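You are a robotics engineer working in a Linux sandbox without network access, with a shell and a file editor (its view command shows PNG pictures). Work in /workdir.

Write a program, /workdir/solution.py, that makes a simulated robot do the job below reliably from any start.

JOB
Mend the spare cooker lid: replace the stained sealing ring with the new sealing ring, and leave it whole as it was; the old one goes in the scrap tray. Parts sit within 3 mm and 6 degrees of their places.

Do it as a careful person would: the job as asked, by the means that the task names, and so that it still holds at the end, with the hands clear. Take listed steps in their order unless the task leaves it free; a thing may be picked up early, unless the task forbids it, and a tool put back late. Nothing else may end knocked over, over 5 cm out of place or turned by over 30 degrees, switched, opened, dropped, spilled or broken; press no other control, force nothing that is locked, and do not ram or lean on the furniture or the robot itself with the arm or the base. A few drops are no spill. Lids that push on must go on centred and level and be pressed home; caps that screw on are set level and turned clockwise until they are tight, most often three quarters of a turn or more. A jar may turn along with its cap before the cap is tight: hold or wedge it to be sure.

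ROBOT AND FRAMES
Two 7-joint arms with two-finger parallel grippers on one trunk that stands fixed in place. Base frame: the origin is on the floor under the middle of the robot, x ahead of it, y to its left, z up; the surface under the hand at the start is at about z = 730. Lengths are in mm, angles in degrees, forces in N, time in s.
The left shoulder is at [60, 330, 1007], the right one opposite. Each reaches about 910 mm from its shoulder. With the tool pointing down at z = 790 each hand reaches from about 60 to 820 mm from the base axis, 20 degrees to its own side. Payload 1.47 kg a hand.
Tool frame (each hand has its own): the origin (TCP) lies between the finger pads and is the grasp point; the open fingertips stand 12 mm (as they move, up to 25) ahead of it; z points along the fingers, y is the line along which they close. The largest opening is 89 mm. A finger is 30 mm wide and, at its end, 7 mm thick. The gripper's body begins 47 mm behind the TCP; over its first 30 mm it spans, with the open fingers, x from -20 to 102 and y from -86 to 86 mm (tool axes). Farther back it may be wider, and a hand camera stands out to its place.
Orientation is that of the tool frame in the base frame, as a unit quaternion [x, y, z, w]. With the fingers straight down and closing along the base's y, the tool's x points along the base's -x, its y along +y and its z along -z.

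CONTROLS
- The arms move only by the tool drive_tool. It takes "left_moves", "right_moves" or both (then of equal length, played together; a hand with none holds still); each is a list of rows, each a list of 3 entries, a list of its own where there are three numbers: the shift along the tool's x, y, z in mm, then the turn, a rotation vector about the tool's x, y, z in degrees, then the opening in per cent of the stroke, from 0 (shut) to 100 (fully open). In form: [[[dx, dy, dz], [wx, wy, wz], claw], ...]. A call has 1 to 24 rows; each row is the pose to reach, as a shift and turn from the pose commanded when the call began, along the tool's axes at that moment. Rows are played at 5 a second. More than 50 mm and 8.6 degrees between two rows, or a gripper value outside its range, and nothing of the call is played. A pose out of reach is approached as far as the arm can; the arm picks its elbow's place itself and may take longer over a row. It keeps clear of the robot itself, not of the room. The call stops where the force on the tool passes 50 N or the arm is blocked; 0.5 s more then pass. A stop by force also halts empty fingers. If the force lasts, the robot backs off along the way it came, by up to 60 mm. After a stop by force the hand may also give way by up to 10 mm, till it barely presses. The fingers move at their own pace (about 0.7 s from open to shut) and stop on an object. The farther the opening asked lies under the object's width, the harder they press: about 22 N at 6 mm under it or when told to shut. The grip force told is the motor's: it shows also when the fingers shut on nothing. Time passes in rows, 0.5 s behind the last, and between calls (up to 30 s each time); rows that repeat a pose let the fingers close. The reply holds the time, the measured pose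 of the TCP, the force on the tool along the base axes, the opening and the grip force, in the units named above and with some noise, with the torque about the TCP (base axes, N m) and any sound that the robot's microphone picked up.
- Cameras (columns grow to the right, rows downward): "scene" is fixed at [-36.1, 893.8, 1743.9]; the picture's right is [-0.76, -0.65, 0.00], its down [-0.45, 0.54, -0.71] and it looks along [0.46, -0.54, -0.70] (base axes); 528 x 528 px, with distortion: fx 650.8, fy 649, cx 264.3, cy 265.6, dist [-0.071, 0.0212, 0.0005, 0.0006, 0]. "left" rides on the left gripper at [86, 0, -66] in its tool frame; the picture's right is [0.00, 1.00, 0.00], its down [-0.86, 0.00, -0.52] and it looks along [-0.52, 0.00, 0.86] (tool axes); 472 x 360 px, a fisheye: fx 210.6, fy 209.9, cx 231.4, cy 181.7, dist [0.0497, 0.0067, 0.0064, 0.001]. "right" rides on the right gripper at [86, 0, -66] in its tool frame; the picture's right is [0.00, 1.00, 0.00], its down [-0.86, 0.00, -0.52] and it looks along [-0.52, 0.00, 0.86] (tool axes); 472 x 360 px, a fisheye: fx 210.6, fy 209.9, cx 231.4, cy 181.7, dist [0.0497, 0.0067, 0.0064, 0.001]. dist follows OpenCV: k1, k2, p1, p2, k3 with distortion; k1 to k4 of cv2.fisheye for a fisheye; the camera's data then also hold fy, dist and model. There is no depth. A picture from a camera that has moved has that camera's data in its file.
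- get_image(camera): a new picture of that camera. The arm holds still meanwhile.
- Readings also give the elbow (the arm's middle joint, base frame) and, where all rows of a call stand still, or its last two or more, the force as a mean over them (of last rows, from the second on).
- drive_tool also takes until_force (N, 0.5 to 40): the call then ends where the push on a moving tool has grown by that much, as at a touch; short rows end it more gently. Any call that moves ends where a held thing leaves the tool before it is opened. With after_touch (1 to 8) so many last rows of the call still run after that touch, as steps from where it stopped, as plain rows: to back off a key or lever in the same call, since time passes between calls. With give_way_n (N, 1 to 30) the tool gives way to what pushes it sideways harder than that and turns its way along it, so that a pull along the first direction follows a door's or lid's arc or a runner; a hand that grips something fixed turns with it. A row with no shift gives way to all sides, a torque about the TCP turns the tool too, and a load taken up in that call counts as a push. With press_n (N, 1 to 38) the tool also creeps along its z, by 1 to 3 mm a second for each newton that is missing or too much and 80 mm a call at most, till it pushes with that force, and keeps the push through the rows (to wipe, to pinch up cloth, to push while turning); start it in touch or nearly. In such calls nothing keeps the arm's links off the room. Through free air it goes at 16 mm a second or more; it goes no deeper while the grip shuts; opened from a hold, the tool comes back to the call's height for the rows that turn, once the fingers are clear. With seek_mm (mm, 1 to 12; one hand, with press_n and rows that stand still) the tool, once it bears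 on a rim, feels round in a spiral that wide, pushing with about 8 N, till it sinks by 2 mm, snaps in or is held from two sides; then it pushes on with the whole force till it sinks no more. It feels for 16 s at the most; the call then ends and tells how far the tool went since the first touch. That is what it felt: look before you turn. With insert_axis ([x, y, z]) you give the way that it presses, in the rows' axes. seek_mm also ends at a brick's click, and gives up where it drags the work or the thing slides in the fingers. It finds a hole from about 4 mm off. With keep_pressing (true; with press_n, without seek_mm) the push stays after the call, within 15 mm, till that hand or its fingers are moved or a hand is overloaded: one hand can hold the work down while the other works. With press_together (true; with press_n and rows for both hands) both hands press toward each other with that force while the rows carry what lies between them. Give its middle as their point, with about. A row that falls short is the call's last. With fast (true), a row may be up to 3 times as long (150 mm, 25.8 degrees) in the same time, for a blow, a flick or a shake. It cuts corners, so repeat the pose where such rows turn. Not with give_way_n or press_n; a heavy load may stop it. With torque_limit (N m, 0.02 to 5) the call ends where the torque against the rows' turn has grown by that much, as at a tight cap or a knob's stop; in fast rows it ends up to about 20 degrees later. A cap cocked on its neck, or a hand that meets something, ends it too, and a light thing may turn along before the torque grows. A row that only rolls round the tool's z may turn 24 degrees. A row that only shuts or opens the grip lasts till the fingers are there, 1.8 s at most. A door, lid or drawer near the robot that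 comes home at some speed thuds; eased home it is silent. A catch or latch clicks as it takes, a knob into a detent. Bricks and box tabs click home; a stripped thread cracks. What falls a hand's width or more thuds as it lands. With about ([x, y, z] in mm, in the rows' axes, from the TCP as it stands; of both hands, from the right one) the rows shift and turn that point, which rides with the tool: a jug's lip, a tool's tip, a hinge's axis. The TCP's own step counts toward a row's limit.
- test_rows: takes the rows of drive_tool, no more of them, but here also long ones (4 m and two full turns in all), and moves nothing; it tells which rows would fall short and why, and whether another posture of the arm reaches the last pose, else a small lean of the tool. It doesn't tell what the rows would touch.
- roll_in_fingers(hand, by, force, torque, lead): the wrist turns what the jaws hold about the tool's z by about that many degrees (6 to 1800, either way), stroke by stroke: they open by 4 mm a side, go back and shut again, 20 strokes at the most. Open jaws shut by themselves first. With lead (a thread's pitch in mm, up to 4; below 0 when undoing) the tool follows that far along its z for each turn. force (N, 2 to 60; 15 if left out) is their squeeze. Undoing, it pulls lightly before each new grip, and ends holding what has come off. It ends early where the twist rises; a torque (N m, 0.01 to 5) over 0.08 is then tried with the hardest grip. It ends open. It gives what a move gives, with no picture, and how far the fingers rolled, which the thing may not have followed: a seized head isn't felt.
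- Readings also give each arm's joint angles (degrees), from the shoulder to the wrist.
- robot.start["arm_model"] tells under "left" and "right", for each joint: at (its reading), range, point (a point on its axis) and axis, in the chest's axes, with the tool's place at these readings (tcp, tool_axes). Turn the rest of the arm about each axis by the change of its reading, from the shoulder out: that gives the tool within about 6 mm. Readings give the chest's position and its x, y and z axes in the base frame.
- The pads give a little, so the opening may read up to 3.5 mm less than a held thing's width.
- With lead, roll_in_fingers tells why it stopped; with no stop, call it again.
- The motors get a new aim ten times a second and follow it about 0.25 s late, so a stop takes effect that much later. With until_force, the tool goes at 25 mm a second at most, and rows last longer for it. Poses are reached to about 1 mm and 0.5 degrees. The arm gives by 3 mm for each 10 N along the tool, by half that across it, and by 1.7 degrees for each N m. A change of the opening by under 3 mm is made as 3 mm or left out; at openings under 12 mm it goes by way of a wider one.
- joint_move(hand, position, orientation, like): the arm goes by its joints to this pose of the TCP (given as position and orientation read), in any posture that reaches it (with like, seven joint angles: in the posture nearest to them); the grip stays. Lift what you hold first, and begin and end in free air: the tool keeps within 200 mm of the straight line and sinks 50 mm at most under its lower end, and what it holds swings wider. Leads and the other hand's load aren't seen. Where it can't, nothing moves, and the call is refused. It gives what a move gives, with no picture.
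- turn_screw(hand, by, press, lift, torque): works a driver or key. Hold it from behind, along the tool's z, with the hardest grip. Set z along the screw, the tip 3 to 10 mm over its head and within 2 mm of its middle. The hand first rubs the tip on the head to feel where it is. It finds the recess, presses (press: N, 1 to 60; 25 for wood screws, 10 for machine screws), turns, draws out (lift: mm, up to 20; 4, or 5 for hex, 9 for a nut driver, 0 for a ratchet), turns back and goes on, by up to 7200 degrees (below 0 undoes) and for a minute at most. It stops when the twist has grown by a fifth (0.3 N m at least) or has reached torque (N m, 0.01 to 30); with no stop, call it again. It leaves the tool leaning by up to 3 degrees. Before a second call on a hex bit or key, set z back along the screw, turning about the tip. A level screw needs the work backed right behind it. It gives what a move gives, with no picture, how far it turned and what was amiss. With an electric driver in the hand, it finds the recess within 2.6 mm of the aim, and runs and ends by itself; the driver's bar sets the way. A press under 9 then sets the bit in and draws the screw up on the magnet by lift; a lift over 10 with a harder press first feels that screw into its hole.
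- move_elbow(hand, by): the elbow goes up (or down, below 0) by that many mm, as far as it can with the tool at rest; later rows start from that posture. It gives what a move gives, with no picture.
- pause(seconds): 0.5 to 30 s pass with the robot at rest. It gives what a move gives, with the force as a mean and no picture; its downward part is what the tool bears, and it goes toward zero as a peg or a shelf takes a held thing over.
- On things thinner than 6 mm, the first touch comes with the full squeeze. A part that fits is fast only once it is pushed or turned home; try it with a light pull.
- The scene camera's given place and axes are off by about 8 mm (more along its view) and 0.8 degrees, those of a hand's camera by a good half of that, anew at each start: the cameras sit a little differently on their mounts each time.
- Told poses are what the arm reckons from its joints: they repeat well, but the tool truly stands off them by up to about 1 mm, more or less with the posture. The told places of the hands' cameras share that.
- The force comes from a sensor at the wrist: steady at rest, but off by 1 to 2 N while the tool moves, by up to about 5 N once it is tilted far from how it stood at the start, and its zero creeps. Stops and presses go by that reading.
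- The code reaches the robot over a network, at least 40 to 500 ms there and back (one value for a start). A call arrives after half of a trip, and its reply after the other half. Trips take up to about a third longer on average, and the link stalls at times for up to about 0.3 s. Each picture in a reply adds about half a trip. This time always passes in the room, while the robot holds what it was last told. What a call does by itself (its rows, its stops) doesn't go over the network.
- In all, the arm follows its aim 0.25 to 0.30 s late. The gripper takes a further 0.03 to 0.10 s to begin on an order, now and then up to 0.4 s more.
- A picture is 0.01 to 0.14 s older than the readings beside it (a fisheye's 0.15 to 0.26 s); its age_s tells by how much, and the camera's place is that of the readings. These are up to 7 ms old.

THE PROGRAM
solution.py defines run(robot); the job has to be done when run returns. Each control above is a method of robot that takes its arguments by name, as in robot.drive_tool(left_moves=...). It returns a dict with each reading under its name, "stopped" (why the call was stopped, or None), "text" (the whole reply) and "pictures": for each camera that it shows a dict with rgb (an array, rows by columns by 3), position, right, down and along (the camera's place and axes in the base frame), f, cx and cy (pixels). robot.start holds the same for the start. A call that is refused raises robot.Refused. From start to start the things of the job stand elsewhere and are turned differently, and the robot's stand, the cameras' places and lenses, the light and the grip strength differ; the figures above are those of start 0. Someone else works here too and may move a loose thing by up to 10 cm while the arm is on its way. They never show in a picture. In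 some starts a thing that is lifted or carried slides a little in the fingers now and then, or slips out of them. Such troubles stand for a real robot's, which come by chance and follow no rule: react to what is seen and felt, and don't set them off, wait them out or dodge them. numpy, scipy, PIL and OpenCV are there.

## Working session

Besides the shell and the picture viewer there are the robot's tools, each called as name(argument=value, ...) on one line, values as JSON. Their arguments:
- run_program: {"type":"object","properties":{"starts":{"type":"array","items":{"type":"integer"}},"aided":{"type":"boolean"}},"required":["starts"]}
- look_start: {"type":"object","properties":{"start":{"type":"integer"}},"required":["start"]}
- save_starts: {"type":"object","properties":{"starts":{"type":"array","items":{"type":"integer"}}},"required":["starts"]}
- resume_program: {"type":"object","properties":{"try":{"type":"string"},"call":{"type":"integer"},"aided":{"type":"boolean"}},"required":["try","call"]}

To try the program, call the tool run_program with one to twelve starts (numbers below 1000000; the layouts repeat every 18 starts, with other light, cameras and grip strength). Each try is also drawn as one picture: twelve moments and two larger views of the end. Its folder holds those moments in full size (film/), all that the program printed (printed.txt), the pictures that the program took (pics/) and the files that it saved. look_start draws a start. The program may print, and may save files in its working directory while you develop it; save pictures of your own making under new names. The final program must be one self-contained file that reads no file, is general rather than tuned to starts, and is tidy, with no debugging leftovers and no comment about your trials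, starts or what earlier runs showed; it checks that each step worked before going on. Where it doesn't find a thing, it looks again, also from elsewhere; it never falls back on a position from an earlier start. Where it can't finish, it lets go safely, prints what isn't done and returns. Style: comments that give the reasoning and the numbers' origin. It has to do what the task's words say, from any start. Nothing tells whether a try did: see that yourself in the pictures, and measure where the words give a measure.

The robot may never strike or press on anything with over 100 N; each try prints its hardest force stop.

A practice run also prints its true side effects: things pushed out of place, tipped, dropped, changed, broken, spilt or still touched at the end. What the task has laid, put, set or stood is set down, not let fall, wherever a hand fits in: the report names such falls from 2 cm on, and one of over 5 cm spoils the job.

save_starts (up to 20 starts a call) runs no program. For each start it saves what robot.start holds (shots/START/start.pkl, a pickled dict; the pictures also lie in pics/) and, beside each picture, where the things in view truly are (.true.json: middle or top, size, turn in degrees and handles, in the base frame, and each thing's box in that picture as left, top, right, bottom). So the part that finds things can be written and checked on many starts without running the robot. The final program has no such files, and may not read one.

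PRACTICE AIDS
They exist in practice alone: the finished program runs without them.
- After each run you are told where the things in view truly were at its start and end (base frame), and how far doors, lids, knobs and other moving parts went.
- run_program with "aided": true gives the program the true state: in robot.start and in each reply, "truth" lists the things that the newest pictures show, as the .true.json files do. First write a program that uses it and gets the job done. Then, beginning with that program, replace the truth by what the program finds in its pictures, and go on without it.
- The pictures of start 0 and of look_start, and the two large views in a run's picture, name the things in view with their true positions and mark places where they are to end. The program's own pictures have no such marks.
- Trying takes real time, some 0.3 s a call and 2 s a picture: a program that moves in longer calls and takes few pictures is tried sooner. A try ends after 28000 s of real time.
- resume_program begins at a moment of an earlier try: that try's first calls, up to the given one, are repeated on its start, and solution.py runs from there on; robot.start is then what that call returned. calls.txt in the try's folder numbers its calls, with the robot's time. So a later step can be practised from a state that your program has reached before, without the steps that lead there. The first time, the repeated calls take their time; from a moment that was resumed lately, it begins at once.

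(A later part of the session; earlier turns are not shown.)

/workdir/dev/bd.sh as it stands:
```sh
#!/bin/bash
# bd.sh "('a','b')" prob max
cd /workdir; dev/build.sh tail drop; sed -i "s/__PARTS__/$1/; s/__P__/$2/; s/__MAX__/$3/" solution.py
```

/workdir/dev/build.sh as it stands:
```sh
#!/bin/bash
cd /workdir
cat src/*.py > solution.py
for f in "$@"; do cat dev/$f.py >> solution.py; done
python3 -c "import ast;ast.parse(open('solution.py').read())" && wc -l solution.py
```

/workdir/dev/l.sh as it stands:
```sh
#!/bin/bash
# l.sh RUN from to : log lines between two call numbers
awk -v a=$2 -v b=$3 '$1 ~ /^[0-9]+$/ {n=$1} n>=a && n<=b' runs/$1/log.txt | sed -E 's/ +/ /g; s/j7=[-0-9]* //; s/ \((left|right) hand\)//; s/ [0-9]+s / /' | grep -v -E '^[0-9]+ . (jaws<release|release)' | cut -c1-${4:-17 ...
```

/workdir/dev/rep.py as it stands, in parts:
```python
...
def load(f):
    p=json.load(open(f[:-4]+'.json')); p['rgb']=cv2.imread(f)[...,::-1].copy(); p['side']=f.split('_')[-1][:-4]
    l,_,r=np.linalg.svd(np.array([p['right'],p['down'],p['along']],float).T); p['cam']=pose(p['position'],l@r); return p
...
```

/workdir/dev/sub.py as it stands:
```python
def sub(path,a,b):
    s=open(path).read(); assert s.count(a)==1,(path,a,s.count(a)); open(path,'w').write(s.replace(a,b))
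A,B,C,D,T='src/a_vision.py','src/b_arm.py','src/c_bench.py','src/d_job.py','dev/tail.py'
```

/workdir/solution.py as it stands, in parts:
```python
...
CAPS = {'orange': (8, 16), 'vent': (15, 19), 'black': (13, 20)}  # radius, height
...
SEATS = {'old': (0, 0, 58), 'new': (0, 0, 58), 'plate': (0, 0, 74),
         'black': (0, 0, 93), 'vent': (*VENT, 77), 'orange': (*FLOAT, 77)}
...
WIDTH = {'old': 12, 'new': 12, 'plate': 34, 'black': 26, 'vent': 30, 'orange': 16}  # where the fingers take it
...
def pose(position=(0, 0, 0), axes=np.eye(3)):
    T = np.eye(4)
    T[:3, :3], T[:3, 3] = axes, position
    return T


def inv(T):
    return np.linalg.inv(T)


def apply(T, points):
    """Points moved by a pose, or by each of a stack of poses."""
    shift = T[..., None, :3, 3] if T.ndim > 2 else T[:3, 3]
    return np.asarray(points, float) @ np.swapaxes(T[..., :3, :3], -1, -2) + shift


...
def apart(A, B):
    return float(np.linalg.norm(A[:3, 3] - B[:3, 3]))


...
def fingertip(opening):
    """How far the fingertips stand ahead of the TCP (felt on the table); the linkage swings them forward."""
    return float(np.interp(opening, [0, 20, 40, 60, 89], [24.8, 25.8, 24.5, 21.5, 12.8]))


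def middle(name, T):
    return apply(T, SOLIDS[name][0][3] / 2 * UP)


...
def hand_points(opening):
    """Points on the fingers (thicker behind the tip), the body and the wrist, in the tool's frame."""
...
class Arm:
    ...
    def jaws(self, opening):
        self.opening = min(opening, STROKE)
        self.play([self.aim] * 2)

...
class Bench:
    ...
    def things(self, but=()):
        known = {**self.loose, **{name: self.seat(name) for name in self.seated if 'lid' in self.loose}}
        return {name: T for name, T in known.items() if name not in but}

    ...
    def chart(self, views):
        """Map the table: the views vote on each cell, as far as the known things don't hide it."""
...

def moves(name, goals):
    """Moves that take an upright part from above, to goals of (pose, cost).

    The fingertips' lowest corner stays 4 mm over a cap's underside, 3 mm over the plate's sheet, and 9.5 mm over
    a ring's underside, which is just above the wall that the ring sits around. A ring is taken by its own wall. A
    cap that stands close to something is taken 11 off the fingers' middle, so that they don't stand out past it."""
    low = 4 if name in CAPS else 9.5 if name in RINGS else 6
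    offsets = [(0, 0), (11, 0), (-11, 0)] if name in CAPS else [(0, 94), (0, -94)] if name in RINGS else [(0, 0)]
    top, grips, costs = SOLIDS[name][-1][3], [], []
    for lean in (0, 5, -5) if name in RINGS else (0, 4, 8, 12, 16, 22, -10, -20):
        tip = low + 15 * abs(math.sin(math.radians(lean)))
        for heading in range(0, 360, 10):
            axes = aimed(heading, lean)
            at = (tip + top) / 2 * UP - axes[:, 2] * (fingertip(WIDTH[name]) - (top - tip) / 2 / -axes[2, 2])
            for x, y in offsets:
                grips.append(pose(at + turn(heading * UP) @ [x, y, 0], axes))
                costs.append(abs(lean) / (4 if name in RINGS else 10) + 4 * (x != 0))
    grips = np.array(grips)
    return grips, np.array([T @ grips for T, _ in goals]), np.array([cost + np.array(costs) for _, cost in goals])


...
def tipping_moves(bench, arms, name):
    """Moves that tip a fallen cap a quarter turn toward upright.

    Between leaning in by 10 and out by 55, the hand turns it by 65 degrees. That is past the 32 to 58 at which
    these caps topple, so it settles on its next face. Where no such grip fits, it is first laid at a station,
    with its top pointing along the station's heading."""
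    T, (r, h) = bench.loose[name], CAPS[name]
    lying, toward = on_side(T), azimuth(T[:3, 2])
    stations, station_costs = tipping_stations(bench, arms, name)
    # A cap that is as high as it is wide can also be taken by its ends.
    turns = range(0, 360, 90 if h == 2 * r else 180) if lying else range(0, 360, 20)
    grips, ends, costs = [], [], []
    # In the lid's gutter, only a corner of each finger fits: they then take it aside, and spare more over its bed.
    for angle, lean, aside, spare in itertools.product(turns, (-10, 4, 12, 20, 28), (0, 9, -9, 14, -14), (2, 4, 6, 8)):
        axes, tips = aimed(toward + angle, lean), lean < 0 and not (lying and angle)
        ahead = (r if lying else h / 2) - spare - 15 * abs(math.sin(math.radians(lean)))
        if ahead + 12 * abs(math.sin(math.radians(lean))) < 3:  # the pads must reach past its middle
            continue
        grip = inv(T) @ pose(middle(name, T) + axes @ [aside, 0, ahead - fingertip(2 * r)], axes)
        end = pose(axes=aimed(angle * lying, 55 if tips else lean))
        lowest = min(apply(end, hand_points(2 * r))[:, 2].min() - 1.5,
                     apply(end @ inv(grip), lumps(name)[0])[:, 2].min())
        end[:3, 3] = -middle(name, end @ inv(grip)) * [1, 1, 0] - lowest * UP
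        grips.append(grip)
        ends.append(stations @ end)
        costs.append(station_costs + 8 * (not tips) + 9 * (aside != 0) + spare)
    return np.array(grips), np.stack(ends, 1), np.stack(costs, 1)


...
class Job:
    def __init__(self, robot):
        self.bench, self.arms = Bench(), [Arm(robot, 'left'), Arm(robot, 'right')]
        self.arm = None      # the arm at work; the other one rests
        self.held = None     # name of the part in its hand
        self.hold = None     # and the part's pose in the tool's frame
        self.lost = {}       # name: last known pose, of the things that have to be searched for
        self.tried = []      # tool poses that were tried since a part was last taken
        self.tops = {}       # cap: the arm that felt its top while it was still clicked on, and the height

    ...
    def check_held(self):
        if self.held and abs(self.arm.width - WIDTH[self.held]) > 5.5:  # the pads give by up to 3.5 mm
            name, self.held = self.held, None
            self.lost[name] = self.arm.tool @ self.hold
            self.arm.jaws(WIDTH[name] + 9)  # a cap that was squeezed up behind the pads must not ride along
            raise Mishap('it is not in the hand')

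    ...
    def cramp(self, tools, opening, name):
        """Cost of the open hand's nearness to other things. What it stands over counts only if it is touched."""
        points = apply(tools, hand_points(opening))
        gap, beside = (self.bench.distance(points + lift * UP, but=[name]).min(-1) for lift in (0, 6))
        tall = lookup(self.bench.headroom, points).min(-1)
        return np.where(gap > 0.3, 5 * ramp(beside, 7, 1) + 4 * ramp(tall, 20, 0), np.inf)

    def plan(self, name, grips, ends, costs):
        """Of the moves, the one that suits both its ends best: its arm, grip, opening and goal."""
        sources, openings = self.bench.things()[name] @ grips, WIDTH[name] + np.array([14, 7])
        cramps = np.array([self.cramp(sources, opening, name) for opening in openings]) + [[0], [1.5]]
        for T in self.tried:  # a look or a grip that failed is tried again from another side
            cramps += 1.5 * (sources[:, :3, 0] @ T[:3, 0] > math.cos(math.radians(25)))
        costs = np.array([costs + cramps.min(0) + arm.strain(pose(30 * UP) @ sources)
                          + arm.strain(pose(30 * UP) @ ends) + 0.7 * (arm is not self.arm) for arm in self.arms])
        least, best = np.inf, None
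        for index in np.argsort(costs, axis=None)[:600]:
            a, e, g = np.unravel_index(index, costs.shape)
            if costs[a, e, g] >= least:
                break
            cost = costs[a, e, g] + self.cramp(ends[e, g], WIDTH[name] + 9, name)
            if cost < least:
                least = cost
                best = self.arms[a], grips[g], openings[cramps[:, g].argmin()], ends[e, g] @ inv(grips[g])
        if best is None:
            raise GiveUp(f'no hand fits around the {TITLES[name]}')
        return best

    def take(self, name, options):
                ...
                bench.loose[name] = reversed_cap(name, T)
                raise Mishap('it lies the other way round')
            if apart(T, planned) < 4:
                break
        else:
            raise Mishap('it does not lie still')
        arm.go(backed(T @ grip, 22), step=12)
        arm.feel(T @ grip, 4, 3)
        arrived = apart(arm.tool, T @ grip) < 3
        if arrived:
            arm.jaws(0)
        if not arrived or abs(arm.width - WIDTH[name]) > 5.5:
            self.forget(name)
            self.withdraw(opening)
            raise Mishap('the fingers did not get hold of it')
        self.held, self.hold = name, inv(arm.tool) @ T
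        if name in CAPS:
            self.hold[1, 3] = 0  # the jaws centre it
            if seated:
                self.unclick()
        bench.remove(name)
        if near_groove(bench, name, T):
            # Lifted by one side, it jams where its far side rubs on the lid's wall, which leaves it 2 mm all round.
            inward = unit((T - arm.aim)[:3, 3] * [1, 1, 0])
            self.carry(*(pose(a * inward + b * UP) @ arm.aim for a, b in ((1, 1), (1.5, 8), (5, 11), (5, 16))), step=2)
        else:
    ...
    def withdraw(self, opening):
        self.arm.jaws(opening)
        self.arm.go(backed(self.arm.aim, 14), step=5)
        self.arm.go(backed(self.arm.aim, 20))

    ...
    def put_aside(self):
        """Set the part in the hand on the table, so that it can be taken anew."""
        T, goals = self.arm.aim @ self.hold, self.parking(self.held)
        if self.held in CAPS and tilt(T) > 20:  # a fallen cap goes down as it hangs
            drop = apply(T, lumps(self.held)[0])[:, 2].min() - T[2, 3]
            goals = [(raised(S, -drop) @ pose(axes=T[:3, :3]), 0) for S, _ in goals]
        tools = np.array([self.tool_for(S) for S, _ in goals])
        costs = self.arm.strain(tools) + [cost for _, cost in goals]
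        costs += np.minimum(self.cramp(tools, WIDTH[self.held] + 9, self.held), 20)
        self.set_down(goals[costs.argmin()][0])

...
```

run_program(starts=[70,71,72,73,74,75,76,77], aided=true)

```text
start 70: the program ran to its end; ended at 524 s after 283 calls; force stops 0; side effects: none; picture: runs/039_start70/film.png
truly, at the start (base frame, mm): new sealing ring middle [600.0, 266.0, 738.0], turned -54.0 degrees; liner plate middle [550.0, -60.0, 814.0], turned -90.0 degrees; liner retaining cap middle [550.0, -60.0, 833.0], turned -90.0 degrees; vent shield middle [550.0, -4.0, 817.0], turned -90.0 degrees; float valve cap middle [590.0, -100.0, 815.0], turned -90.0 degrees; stained sealing ring middle [550.0, -60.0, 796.0], turned -90.0 degrees; scrap top [550.0, -354.0, 734.0], turned -102.0 degrees; spare cooker lid middle [550.0, -60.0, 787.0], turned -90.0 degrees; scrap tray middle [550.0, -354.0, 740.0], turned -102.0 degrees
truly, at the end (base frame, mm): new sealing ring middle [548.0, -59.0, 796.0], turned -55.0 degrees; liner plate middle [549.0, -59.0, 814.0], turned -90.0 degrees; liner retaining cap middle [549.0, -59.0, 833.0], turned -80.0 degrees; vent shield middle [548.0, -3.0, 817.0], turned -83.0 degrees; float valve cap middle [589.0, -99.0, 815.0], turned -88.0 degrees; stained sealing ring middle [549.0, -356.0, 742.0], turned -104.0 degrees; scrap top [550.0, -354.0, 734.0], turned -102.0 degrees
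float valve cap: it did not come to stand on the level; trying again
stained ring: it is not in the hand; trying again
new ring: it did not go down on its seat; trying again
The lid has its new ring and is whole again; the stained ring is in the scrap tray.

start 71: the program ran to its end; ended at 659 s after 340 calls; force stops 0; side effects: none; picture: runs/039_start71/film.png
truly, at the start (base frame, mm): new sealing ring middle [592.0, 391.0, 738.0], turned 179.0 degrees; liner plate middle [650.0, 90.0, 814.0], turned -90.0 degrees; liner retaining cap middle [650.0, 90.0, 833.0], turned -90.0 degrees; vent shield middle [650.0, 146.0, 817.0], turned -90.0 degrees; float valve cap middle [690.0, 50.0, 815.0], turned -90.0 degrees; stained sealing ring middle [650.0, 90.0, 796.0], turned -90.0 degrees; scrap top [692.0, -221.0, 734.0], turned -103.0 degrees; spare cooker lid middle [650.0, 90.0, 787.0], turned -90.0 degrees
truly, at the end (base frame, mm): new sealing ring middle [649.0, 91.0, 796.0], turned 177.0 degrees; liner plate middle [649.0, 91.0, 814.0], turned -90.0 degrees; liner retaining cap middle [649.0, 91.0, 833.0], turned -92.0 degrees; vent shield middle [650.0, 147.0, 817.0], turned -91.0 degrees; float valve cap middle [689.0, 50.0, 815.0], turned -97.0 degrees; stained sealing ring middle [694.0, -219.0, 742.0], turned -133.0 degrees; scrap top [692.0, -221.0, 734.0], turned -103.0 degrees
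float valve cap: it did not come to stand on the level; trying again
stained ring: it is not in the hand; trying again
new ring: it was not home; trying again
float valve cap: it is not in the hand; trying again
The lid has its new ring and is whole again; the stained ring is in the scrap tray.

start 72: the program ran to its end; ended at 577 s after 277 calls; force stops 0; side effects: none; picture: runs/039_start72/film.png
truly, at the start (base frame, mm): new sealing ring middle [512.0, 322.0, 738.0], turned 60.0 degrees; liner plate middle [600.0, 40.0, 814.0], turned -90.0 degrees; liner retaining cap middle [600.0, 40.0, 833.0], turned -90.0 degrees; vent shield middle [600.0, 96.0, 817.0], turned -90.0 degrees; float valve cap middle [640.0, 0.0, 815.0], turned -90.0 degrees; stained sealing ring middle [600.0, 40.0, 796.0], turned -90.0 degrees; scrap top [625.0, -280.0, 734.0], turned -83.0 degrees; spare cooker lid middle [600.0, 40.0, 787.0], turned -90.0 degrees; scrap tray middle [625.0, -280.0, 740.0], turned -83.0 degrees
truly, at the end (base frame, mm): new sealing ring middle [600.0, 43.0, 796.0], turned 60.0 degrees; liner plate middle [599.0, 41.0, 814.0], turned -90.0 degrees; liner retaining cap middle [599.0, 42.0, 833.0], turned -90.0 degrees; vent shield middle [599.0, 98.0, 817.0], turned -90.0 degrees; float valve cap middle [639.0, 2.0, 815.0], turned -90.0 degrees; stained sealing ring middle [626.0, -284.0, 742.0], turned -83.0 degrees; scrap top [625.0, -280.0, 734.0], turned -83.0 degrees
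float valve cap: it did not come to stand on the level; trying again
stained ring: it is not in the hand; trying again
new ring: it is not in the hand; trying again
The lid has its new ring and is whole again; the stained ring is in the scrap tray.

start 73: the program ran to its end; ended at 795 s after 390 calls; force stops 0; side effects: none; picture: runs/039_start73/film.png
truly, at the start (base frame, mm): new sealing ring middle [689.0, 219.0, 738.0], turned -68.0 degrees; liner plate middle [700.0, -60.0, 814.0], turned -90.0 degrees; liner retaining cap middle [700.0, -60.0, 833.0], turned -90.0 degrees; vent shield middle [700.0, -4.0, 817.0], turned -90.0 degrees; float valve cap middle [740.0, -100.0, 815.0], turned -90.0 degrees; stained sealing ring middle [700.0, -60.0, 796.0], turned -90.0 degrees; scrap top [640.0, -350.0, 734.0], turned -98.0 degrees; scrap tray middle [640.0, -350.0, 740.0], turned -98.0 degrees; spare cooker lid middle [700.0, -60.0, 787.0], turned -90.0 degrees
truly, at the end (base frame, mm): new sealing ring middle [699.0, -62.0, 796.0], turned -8.0 degrees; liner plate middle [699.0, -62.0, 814.0], turned -90.0 degrees; liner retaining cap middle [699.0, -61.0, 833.0], turned -90.0 degrees; vent shield middle [699.0, -5.0, 817.0], turned -85.0 degrees; float valve cap middle [739.0, -101.0, 815.0], turned -85.0 degrees; stained sealing ring middle [640.0, -352.0, 742.0], turned -99.0 degrees; scrap top [640.0, -350.0, 734.0], turned -98.0 degrees
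vent shield: it did not come to stand on the level; trying again
stained ring: it is not in the hand; trying again
new ring: the fingers did not get hold of it; trying again
new ring: it is not in the hand; trying again
new ring: it is not in the hand; trying again
The lid has its new ring and is whole again; the stained ring is in the scrap tray.

start 74: the program ran to its end; ended at 590 s after 303 calls; force stops 0; side effects: none; picture: runs/039_start74/film.png
truly, at the start (base frame, mm): new sealing ring middle [631.0, 294.0, 738.0], turned 117.0 degrees; liner plate middle [650.0, -60.0, 814.0], turned -90.0 degrees; liner retaining cap middle [650.0, -60.0, 833.0], turned -90.0 degrees; vent shield middle [650.0, -4.0, 817.0], turned -90.0 degrees; float valve cap middle [690.0, -100.0, 815.0], turned -90.0 degrees; stained sealing ring middle [650.0, -60.0, 796.0], turned -90.0 degrees; scrap top [587.0, -329.0, 734.0], turned -89.0 degrees; spare cooker lid middle [650.0, -60.0, 787.0], turned -90.0 degrees
truly, at the end (base frame, mm): new sealing ring middle [648.0, -60.0, 796.0], turned 117.0 degrees; liner plate middle [649.0, -60.0, 814.0], turned -90.0 degrees; liner retaining cap middle [649.0, -60.0, 833.0], turned -90.0 degrees; vent shield middle [649.0, -4.0, 817.0], turned -91.0 degrees; float valve cap middle [689.0, -100.0, 815.0], turned -87.0 degrees; stained sealing ring middle [589.0, -330.0, 742.0], turned 3.0 degrees; scrap top [587.0, -329.0, 734.0], turned -89.0 degrees
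retaining cap: it did not come to stand on the level; trying again
stained ring: it is not in the hand; trying again
new ring: it is not in the hand; trying again
The lid has its new ring and is whole again; the stained ring is in the scrap tray.

start 75: the program ran to its end; ended at 178 s after 82 calls; force stops 0; side effects: none; picture: runs/039_start75/film.png
truly, at the start (base frame, mm): new sealing ring middle [582.0, 326.0, 738.0], turned 45.0 degrees; liner plate middle [600.0, 40.0, 814.0], turned -90.0 degrees; liner retaining cap middle [600.0, 40.0, 833.0], turned -90.0 degrees; vent shield middle [600.0, 96.0, 817.0], turned -90.0 degrees; float valve cap middle [640.0, 0.0, 815.0], turned -90.0 degrees; stained sealing ring middle [600.0, 40.0, 796.0], turned -90.0 degrees; scrap top [660.0, -247.0, 734.0], turned -88.0 degrees; spare cooker lid middle [600.0, 40.0, 787.0], turned -90.0 degrees
truly, at the end (base frame, mm): new sealing ring middle [582.0, 326.0, 738.0], turned 45.0 degrees; liner plate middle [600.0, 40.0, 814.0], turned -90.0 degrees; liner retaining cap middle [600.0, 40.0, 833.0], turned -90.0 degrees; vent shield middle [658.0, -83.0, 745.0], turned 123.0 degrees; float valve cap middle [431.0, 155.0, 738.0], turned -94.0 degrees; stained sealing ring middle [600.0, 40.0, 796.0], turned -90.0 degrees; scrap top [660.0, -247.0, 734.0], turned -88.0 degrees
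vent shield: it did not come to stand on the level; trying again
vent shield: it is not in the hand; trying again
Stopped: no hand fits around the vent shield. Not done: take off the vent shield, take off the retaining cap, take off the liner plate, scrap the stained ring, put on the new ring, put on the liner plate, put on the retaining cap, put on the vent shield, put on the float valve cap, look it all over

start 76: the program ran to its end; ended at 487 s after 266 calls; force stops 0; side effects: none; picture: runs/039_start76/film.png
truly, at the start (base frame, mm): new sealing ring middle [484.0, 330.0, 738.0], turned -121.0 degrees; liner plate middle [550.0, -10.0, 814.0], turned -90.0 degrees; liner retaining cap middle [550.0, -10.0, 833.0], turned -90.0 degrees; vent shield middle [550.0, 46.0, 817.0], turned -90.0 degrees; float valve cap middle [590.0, -50.0, 815.0], turned -90.0 degrees; stained sealing ring middle [550.0, -10.0, 796.0], turned -90.0 degrees; scrap top [524.0, -323.0, 734.0], turned -111.0 degrees; spare cooker lid middle [550.0, -10.0, 787.0], turned -90.0 degrees; scrap tray middle [524.0, -323.0, 740.0], turned -111.0 degrees
truly, at the end (base frame, mm): new sealing ring middle [547.0, -10.0, 796.0], turned -120.0 degrees; liner plate middle [549.0, -11.0, 814.0], turned -89.0 degrees; liner retaining cap middle [549.0, -11.0, 833.0], turned -89.0 degrees; vent shield middle [549.0, 45.0, 817.0], turned -91.0 degrees; float valve cap middle [589.0, -50.0, 815.0], turned -83.0 degrees; stained sealing ring middle [523.0, -326.0, 742.0], turned -113.0 degrees; scrap top [524.0, -323.0, 734.0], turned -111.0 degrees
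float valve cap: it did not come to stand on the level; trying again
stained ring: it is not in the hand; trying again
new ring: it is not in the hand; trying again
The lid has its new ring and is whole again; the stained ring is in the scrap tray.

start 77: the program ran to its end; ended at 594 s after 317 calls; force stops 0; side effects: none; picture: runs/039_start77/film.png
truly, at the start (base frame, mm): new sealing ring middle [567.0, 293.0, 738.0], turned 20.0 degrees; liner plate middle [550.0, -10.0, 814.0], turned -90.0 degrees; liner retaining cap middle [550.0, -10.0, 833.0], turned -90.0 degrees; vent shield middle [550.0, 46.0, 817.0], turned -90.0 degrees; float valve cap middle [590.0, -50.0, 815.0], turned -90.0 degrees; stained sealing ring middle [550.0, -10.0, 796.0], turned -90.0 degrees; scrap top [633.0, -318.0, 734.0], turned -92.0 degrees; spare cooker lid middle [550.0, -10.0, 787.0], turned -90.0 degrees; scrap tray middle [633.0, -318.0, 740.0], turned -92.0 degrees
truly, at the end (base frame, mm): new sealing ring middle [549.0, -11.0, 796.0], turned 19.0 degrees; liner plate middle [549.0, -10.0, 814.0], turned -90.0 degrees; liner retaining cap middle [549.0, -10.0, 833.0], turned -89.0 degrees; vent shield middle [549.0, 46.0, 817.0], turned -91.0 degrees; float valve cap middle [589.0, -50.0, 815.0], turned -89.0 degrees; stained sealing ring middle [634.0, -316.0, 742.0], turned -92.0 degrees; scrap top [633.0, -318.0, 734.0], turned -92.0 degrees
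retaining cap: it did not come to stand on the level; trying again
stained ring: it is not in the hand; trying again
new ring: it is not in the hand; trying again
new ring: it was not home; trying again
The lid has its new ring and is whole again; the stained ring is in the scrap tray.
```

```bash
cd /workdir; dev/l.sh 039_start75 64 90 190 | grep -v "recognise vent 1"; ls runs/039_start75/*.pkl | tail -4; python3 - <<'E'
import cv2,numpy as np,glob,pickle
fs=sorted(glob.glob('runs/039_start75/*.pkl'))[-3:]
ims=[]
for f in fs:
    d=pickle.load(open(f,'rb')); ims.append(d['pictures'][d['side']]['rgb'][...,::-1])
cv2.imwrite('v/f75.png',np.hstack(ims))
E
```

```text
64 l hop<travel p=490.7,-92.7,864.9 f=0.3,0.2,-0.6 w=0.0 t=0 ey=215 sp=33 row 8: the held thing left the tool vent:658,-78,749/80/98
65 l jaws<check_held p=490.8,-92.6,865.3 f=0.0,0.3,-0.1 w=38.9 t=0 ey=215 sp=33 vent:658,-83,745/123/86
>> vent shield: it is not in the hand; trying again
66 l hop<travel p=367.5,315.9,1196.2 f=0.0,0.0,-0.7 w=88.8 t=0 ey=338 sp=4 
67 l hop<travel p=349.5,329.8,1216.7 f=0.3,0.0,-0.1 w=88.8 t=0 ey=338 sp=8 
68 l unwind<retire p=349.8,329.6,1216.7 f=0.3,0.1,-0.1 w=88.8 t=0 ey=332 sp=2 J=[1.1, -28.0, -0.6, 101.2, -0.4, 106.9, -14.5]
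69 r hop<travel p=459.3,-196.8,1056.0 f=0.0,-0.2,-0.1 w=88.8 t=0 ey=-322 sp=10 
70 r hop<travel p=494.3,-90.7,964.4 f=0.3,-0.1,0.0 w=88.8 t=0 ey=-298 sp=7 
71 pic peek<sightings<search 
72 r hop<travel p=615.3,-58.1,870.3 f=0.0,-0.2,-0.2 w=88.8 t=0 ey=-250 sp=12 
73 r hop<travel p=643.0,-52.6,849.2 f=0.1,-0.2,0.1 w=88.8 t=0 ey=-236 sp=6 
74 pic peek<examine<search 
75 r hop<travel p=632.1,-93.8,849.9 f=0.3,-0.1,0.0 w=88.8 t=0 ey=-279 sp=33 
76 pic peek<examine<search 
77 r hop<travel p=670.2,-127.2,809.3 f=0.1,-0.1,0.0 w=88.8 t=0 ey=-310 sp=59 
78 r hop<travel p=670.3,-127.2,809.1 f=0.2,-0.2,-0.2 w=88.8 t=0 ey=-310 sp=59 
79 pic peek<examine<search 
 recognise vent 3 q=0.65 err=0.3,1.5,-0.6 dyaw=98.8 tilt=83.9/86
80 r hop<travel p=486.5,-274.4,1053.1 f=0.2,-0.3,-0.1 w=88.8 t=0 ey=-306 sp=24 
81 r hop<travel p=349.2,-329.1,1216.9 f=0.1,0.2,-0.2 w=88.8 t=0 ey=-267 sp=63 
82 r unwind<retire p=350.1,-329.9,1217.0 f=0.4,-0.3,-0.3 w=88.8 t=0 ey=-331 sp=1 J=[0.6, -28.0, -0.3, 101.1, -0.3, 106.9, -14.6]
>> Stopped: no hand fits around the vent shield. Not done: take off the vent shield, take off the retaining cap, take off the liner plate, scrap the stained ring, put on the new ring, put on
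runs/039_start75/071_peek_sightings.pkl
runs/039_start75/074_peek_examine.pkl
runs/039_start75/076_peek_examine.pkl
runs/039_start75/079_peek_examine.pkl
```

View /workdir/v/f75.png

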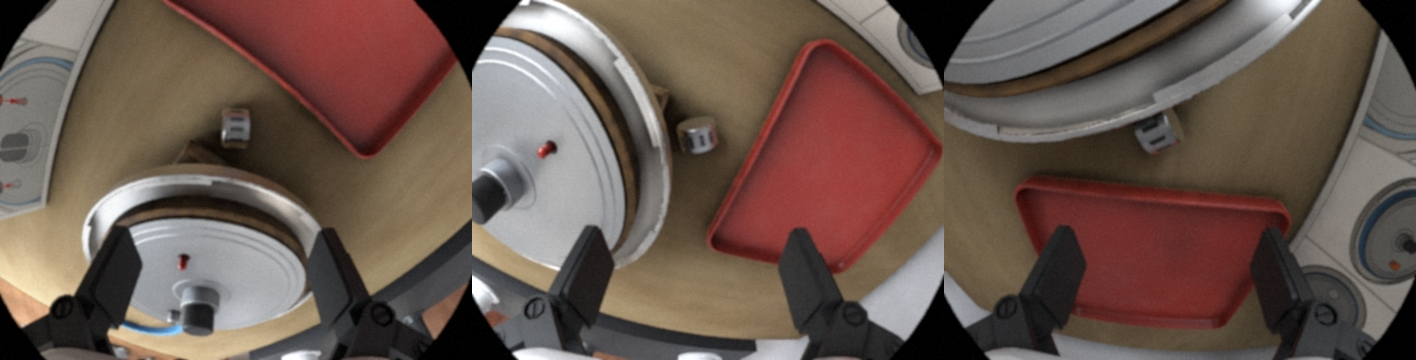

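```bash
cd /workdir; cp -r src dev/src_v9; python3 - <<'E'
exec(open('dev/sub.py').read())
sub(D,'''def moves(name, goals):
''','''def breadth(name, grip):
    """How wide a part is between the fingers; a cap on its side may be taken by its ends."""
    return CAPS[name][1] if name in CAPS and abs(grip[2, 1]) > 0.7 else WIDTH[name]


def moves(name, goals):
''')
sub(D,'''    # A cap that is as high as it is wide can also be taken by its ends.
    turns = range(0, 360, 90 if h == 2 * r else 180) if lying else range(0, 360, 20)
    grips, ends, costs = [], [], []
''','''    turns, grips, ends, costs = range(0, 360, 90 if lying else 20), [], [], []
''')
sub(D,'''        grip = inv(T) @ pose(middle(name, T) + axes @ [aside, 0, ahead - fingertip(2 * r)], axes)
''','''        width = breadth(name, T[:3, :3].T @ axes)
        grip = inv(T) @ pose(middle(name, T) + axes @ [aside, 0, ahead - fingertip(width)], axes)
''')
sub(D,"apply(end, hand_points(2 * r))","apply(end, hand_points(width))")
sub(D,'''        self.hold = None     # and the part's pose in the tool's frame
''','''        self.hold = None     # the part's pose in the tool's frame
        self.width = None    # and its width between the fingers
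''')
sub(D,'''        if self.held and abs(self.arm.width - WIDTH[self.held]) > 5.5:''','''        if self.held and abs(self.arm.width - self.width) > 5.5:''')
sub(D,"self.arm.jaws(WIDTH[name] + 9)  #","self.arm.jaws(self.width + 9)  #")
sub(D,'''        sources, openings = self.bench.things()[name] @ grips, WIDTH[name] + np.array([14, 7])
        cramps = np.array([self.cramp(sources, opening, name) for opening in openings]) + [[0], [1.5]]
''','''        sources, widths = self.bench.things()[name] @ grips, np.array([breadth(name, grip) for grip in grips])
        spares, cramps = (14, 7), np.array([[0], [1.5]]).repeat(len(grips), 1)  # wide open is liked better
        for width in set(widths):
            cramps[:, widths == width] += [self.cramp(sources[widths == width], width + s, name) for s in spares]
''')
sub(D,"self.cramp(ends[e, g], WIDTH[name] + 9, name)","self.cramp(ends[e, g], widths[g] + 9, name)")
sub(D,"openings[cramps[:, g].argmin()],","widths[g] + spares[cramps[:, g].argmin()],")
sub(D,'''        arrived = apart(arm.tool, T @ grip) < 3
''','''        arrived, self.width = apart(arm.tool, T @ grip) < 3, breadth(name, grip)
''')
sub(D,"abs(arm.width - WIDTH[name]) > 5.5","abs(arm.width - self.width) > 5.5")
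sub(D,"self.hold[1, 3] = 0  # the jaws centre it","self.hold[1, 3] -= middle(name, self.hold)[1]  # the jaws centre it")
sub(D,'''        name, self.held = self.held, None
        self.withdraw(WIDTH[name] + 9)
''','''        self.held = None
        self.withdraw(self.width + 9)
''')
sub(D,"self.cramp(tools, WIDTH[self.held] + 9, self.held)","self.cramp(tools, self.width + 9, self.held)")
sub(D,'''    these caps topple, so it settles on its next face. Where no such grip fits, it is first laid at a station,
    with its top pointing along the station's heading."""''','''    these caps topple, so it settles on its next face. Where no such grip fits, it is taken any other way, even by
    its ends, and first laid at a station, with its top pointing along the station's heading."""''')
E
grep -n "WIDTH" src/*.py; awk 'length>120' src/*.py
cat > dev/res.py <<'E'

# ---- resume from a logged moment
import glob as _g
_RUN='__RUN__'; _LOST='__LOST__'
_oi2=Job.__init__
def _init2(s,robot):
    fs=sorted(_g.glob(f'/workdir/runs/{_RUN}/*.pkl')); ds=[_pk.load(open(f,'rb')) for f in fs]; d=ds[-1]
    robot.start['pictures']={e['side']:e['pictures'][e['side']] for e in ds}
    _oi2(s,robot); b=s.bench
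    for a in s.arms: a.mount=[e['mount'] for e in ds if e['side']==a.side][-1]; a.opening=a.width
    b.table,b.seated=d['table'],set(d['seated']); b.loose={k:v for k,v in d['things'].items() if k not in b.seated}
    b.room,b.headroom,_=_pk.load(open(f'/workdir/runs/{_RUN}/chart.bin','rb'))
    s.arm=[a for a in s.arms if a.side==d['side']][0]
    s.lost[_LOST]=pose(d['truth'][_LOST][0])
    for k in CAPS:
        if k not in b.seated: s.tops[k]=(s.arms[0],b.table+SEATS[k][2]+CAPS[k][1])
Job.__init__=_init2
Job.survey=lambda s:None
E
dev/build.sh tail res; sed -i 's/__RUN__/039_start75/; s/__LOST__/vent/' solution.py; tail -4 runs/039_start75/calls.txt
```

```text
src/a_vision.py:35:WIDTH = {'old': 12, 'new': 12, 'plate': 34, 'black': 26, 'vent': 30, 'orange': 16}  # where the fingers take it
src/d_job.py:117:    return CAPS[name][1] if name in CAPS and abs(grip[2, 1]) > 0.7 else WIDTH[name]
src/d_job.py:133:            at = (tip + top) / 2 * UP - axes[:, 2] * (fingertip(WIDTH[name]) - (top - tip) / 2 / -axes[2, 2])
1689 solution.py
79 167.7 s get_image
80 173.5 s drive_tool
81 175.8 s drive_tool
82 177.3 s joint_move
```

resume_program(try="039_start75", call=79, aided=true)

```text
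start 75: the program ran to its end; ended at 713 s after 276 calls; force stops 0; side effects: none; picture: runs/040_start75/film.png
truly, at the start (base frame, mm): new sealing ring middle [582.0, 326.0, 738.0], turned 45.0 degrees; liner plate middle [600.0, 40.0, 814.0], turned -90.0 degrees; liner retaining cap middle [600.0, 40.0, 833.0], turned -90.0 degrees; vent shield middle [600.0, 96.0, 817.0], turned -90.0 degrees; float valve cap middle [640.0, 0.0, 815.0], turned -90.0 degrees; stained sealing ring middle [600.0, 40.0, 796.0], turned -90.0 degrees; scrap top [660.0, -247.0, 734.0], turned -88.0 degrees; spare cooker lid middle [600.0, 40.0, 787.0], turned -90.0 degrees
truly, at the end (base frame, mm): new sealing ring middle [599.0, 41.0, 796.0], turned 45.0 degrees; liner plate middle [600.0, 41.0, 814.0], turned -90.0 degrees; liner retaining cap middle [599.0, 42.0, 833.0], turned -90.0 degrees; vent shield middle [598.0, 98.0, 817.0], turned 127.0 degrees; float valve cap middle [639.0, 2.0, 815.0], turned -94.0 degrees; stained sealing ring middle [662.0, -248.0, 742.0], turned -78.0 degrees; scrap top [660.0, -247.0, 734.0], turned -88.0 degrees
vent shield: the vent shield is not where it was; trying again
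vent shield: the vent shield is not where it was; trying again
The lid has its new ring and is whole again; the stained ring is in the scrap tray.
```

```bash
cd /workdir; dev/l.sh 040_start75 1 130 170 | grep -v -E "recognise vent 1|hop<|pic peek|unwind|withdraw" | head -60
```

```text
 recognise vent 3 q=0.66 err=0.5,1.4,-0.5 dyaw=100.0 tilt=84.1/86
 plan vent right twist=104>22 lean=84 open=33 to=433,-153,745
12 pic take<take_off 
 ! confirm ('vent',) the vent shield is not where it was q=0.16
>> vent shield: the vent shield is not where it was; trying again
 recognise vent 3 q=0.67 err=0.4,1.6,0.3 dyaw=98.3 tilt=83.9/86
 plan vent right twist=101>21 lean=84 open=33 to=433,-153,745
24 pic take<take_off 
 ! confirm ('vent',) the vent shield is not where it was q=0.20
>> vent shield: the vent shield is not where it was; trying again
 recognise vent 3 q=0.62 err=0.2,1.5,-1.0 dyaw=99.8 tilt=83.4/86
 plan vent right twist=-78>-85 lean=83 open=33 to=435,232,745
39 pic take<take_off 
 confirm vent q=0.77 err=1.7,0.5,-1.0 dyaw=97.0 tilt=83.4/86
 hollow 0.00
40 r take<take_off p=665.5,-92.3,780.5 f=0.2,0.0,-0.1 w=32.7 t=4 ey=-242 sp=11 
41 r feel<take p=666.4,-93.9,758.8 f=0.3,-0.2,-0.1 w=32.7 t=4 ey=-240 sp=10 
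42 r jaws<take p=666.3,-93.7,758.9 f=0.3,0.0,-0.1 w=19.1 t=4 ey=-240 sp=10 vent:659,-82,745/122/90
43 r take<take_off p=666.1,-94.1,770.8 f=0.1,-0.2,-0.5 w=19.1 t=4 ey=-242 sp=11 vent:658,-82,757/122/90
47 r feel<set_down p=451.9,233.7,761.6 f=0.1,0.3,0.4 w=18.8 t=4 ey=-113 sp=24 row 13: TOUCH vent:439,241,745/150/90
 recognise vent 3 q=0.52 err=0.9,-0.9,0.0 dyaw=94.2 tilt=90.0/86
 recognise vent 3 q=0.56 err=0.7,0.2,-0.4 dyaw=93.9 tilt=85.0/86
 plan vent left twist=73>75 lean=75 open=44 to=438,237,741
77 pic take<take_off 
 confirm vent q=0.55 err=0.6,1.0,-0.4 dyaw=95.5 tilt=85.0/86
 hollow -0.01
78 l take<take_off p=441.8,245.5,780.5 f=0.5,0.1,-0.1 w=43.9 t=10 ey=324 sp=5 
79 l feel<take p=440.5,242.7,759.1 f=0.2,0.0,-0.1 w=43.9 t=10 ey=324 sp=8 
80 l jaws<take p=440.6,242.8,759.2 f=0.3,0.0,-0.1 w=29.7 t=10 ey=324 sp=8 vent:439,239,745/149/86
81 l take<take_off p=441.0,242.2,770.7 f=0.2,-0.1,-0.2 w=29.7 t=10 ey=324 sp=6 vent:439,239,756/149/86
84 l feel<set_down p=433.8,229.0,756.5 f=0.2,-0.4,0.2 w=29.7 t=55 ey=241 sp=39 row 15: TOUCH vent:440,239,747/131/21
 recognise vent 3 q=0.66 err=-0.0,-0.0,0.7 dyaw=144.0 tilt=0.0/0
 hollow 0.04
106 l feel_top<take_off p=599.8,40.3,874.0 f=0.5,0.0,-0.1 w=0.0 t=0 ey=264 sp=33 
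107 l feel<feel_top p=599.9,40.1,867.6 f=0.3,0.2,0.8 w=0.0 t=0 ey=264 sp=34 row 9: TOUCH 
 top black 842.80 
 plan black left twist=-12>8 lean=0 open=40 to=480,-130,730
110 pic take<take_off 
 confirm lid q=0.94 err=-0.4,0.9,-0.2 dyaw=0.4 tilt=0.0/0
111 l take<take_off p=599.6,40.4,874.8 f=0.4,0.0,-0.1 w=39.9 t=0 ey=267 sp=37 
112 l feel<take p=599.8,41.1,852.1 f=0.2,-0.2,-0.1 w=39.9 t=0 ey=266 sp=38 
113 l jaws<take p=599.6,40.8,852.3 f=-0.1,-0.8,0.1 w=26.1 t=0 ey=266 sp=39 plate:600,41,814/-90/0 black:600,41,833/-90/0 old:600,41,796/-90/0 lid:600,41,787/-90/0
114 l unclick<take p=599.7,41.2,857.9 f=0.7,0.0,-0.3 w=26.1 t=0 ey=266 sp=38 heard: pop black:600,41,839/-90/0
115 l take<take_off p=599.5,41.1,878.0 f=0.4,-0.4,-0.4 w=26.1 t=0 ey=267 sp=36 black:600,41,859/-90/0
117 l feel<set_down p=481.1,-130.1,759.0 f=0.8,-0.2,0.3 w=26.1 t=0 ey=182 sp=46 row 14: TOUCH black:482,-130,740/-90/0
121 pic set_down<take_off 
 confirm black q=0.81 err=-0.2,-0.4,0.0 dyaw=0.4 tilt=0.0/0
 plan plate left twist=-11>9 lean=0 open=48 to=365,-15,730
124 pic take<take_off 
 confirm lid q=0.96 err=-1.0,-0.0,0.1 dyaw=0.5 tilt=0.0/0
125 l take<take_off p=599.3,40.9,856.5 f=0.3,-0.1,0.1 w=47.9 t=0 ey=263 sp=34 
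126 l feel<take p=599.2,40.8,834.4 f=0.7,0.3,-0.1 w=47.9 t=0 ey=261 sp=35 
127 l jaws<take p=599.3,40.8,834.7 f=0.8,0.6,0.0 w=33.7 t=0 ey=261 sp=35 
128 l take<take_off p=598.8,41.0,873.3 f=0.5,-0.1,-1.5 w=33.7 t=0 ey=264 sp=33 plate:599,41,852/-90/0
130 pic set_down<take_off 
 hold plate True q=0.91 0.1,-0.1,31.0 err=-0.6,0.1,0.1 dyaw=-0.3 tilt=0.2/0
```

```bash
cd /workdir; cp -r src dev/src_v10; dev/bd.sh "('orange','vent','black')" 0.3 1
```

```text
1695 solution.py
```

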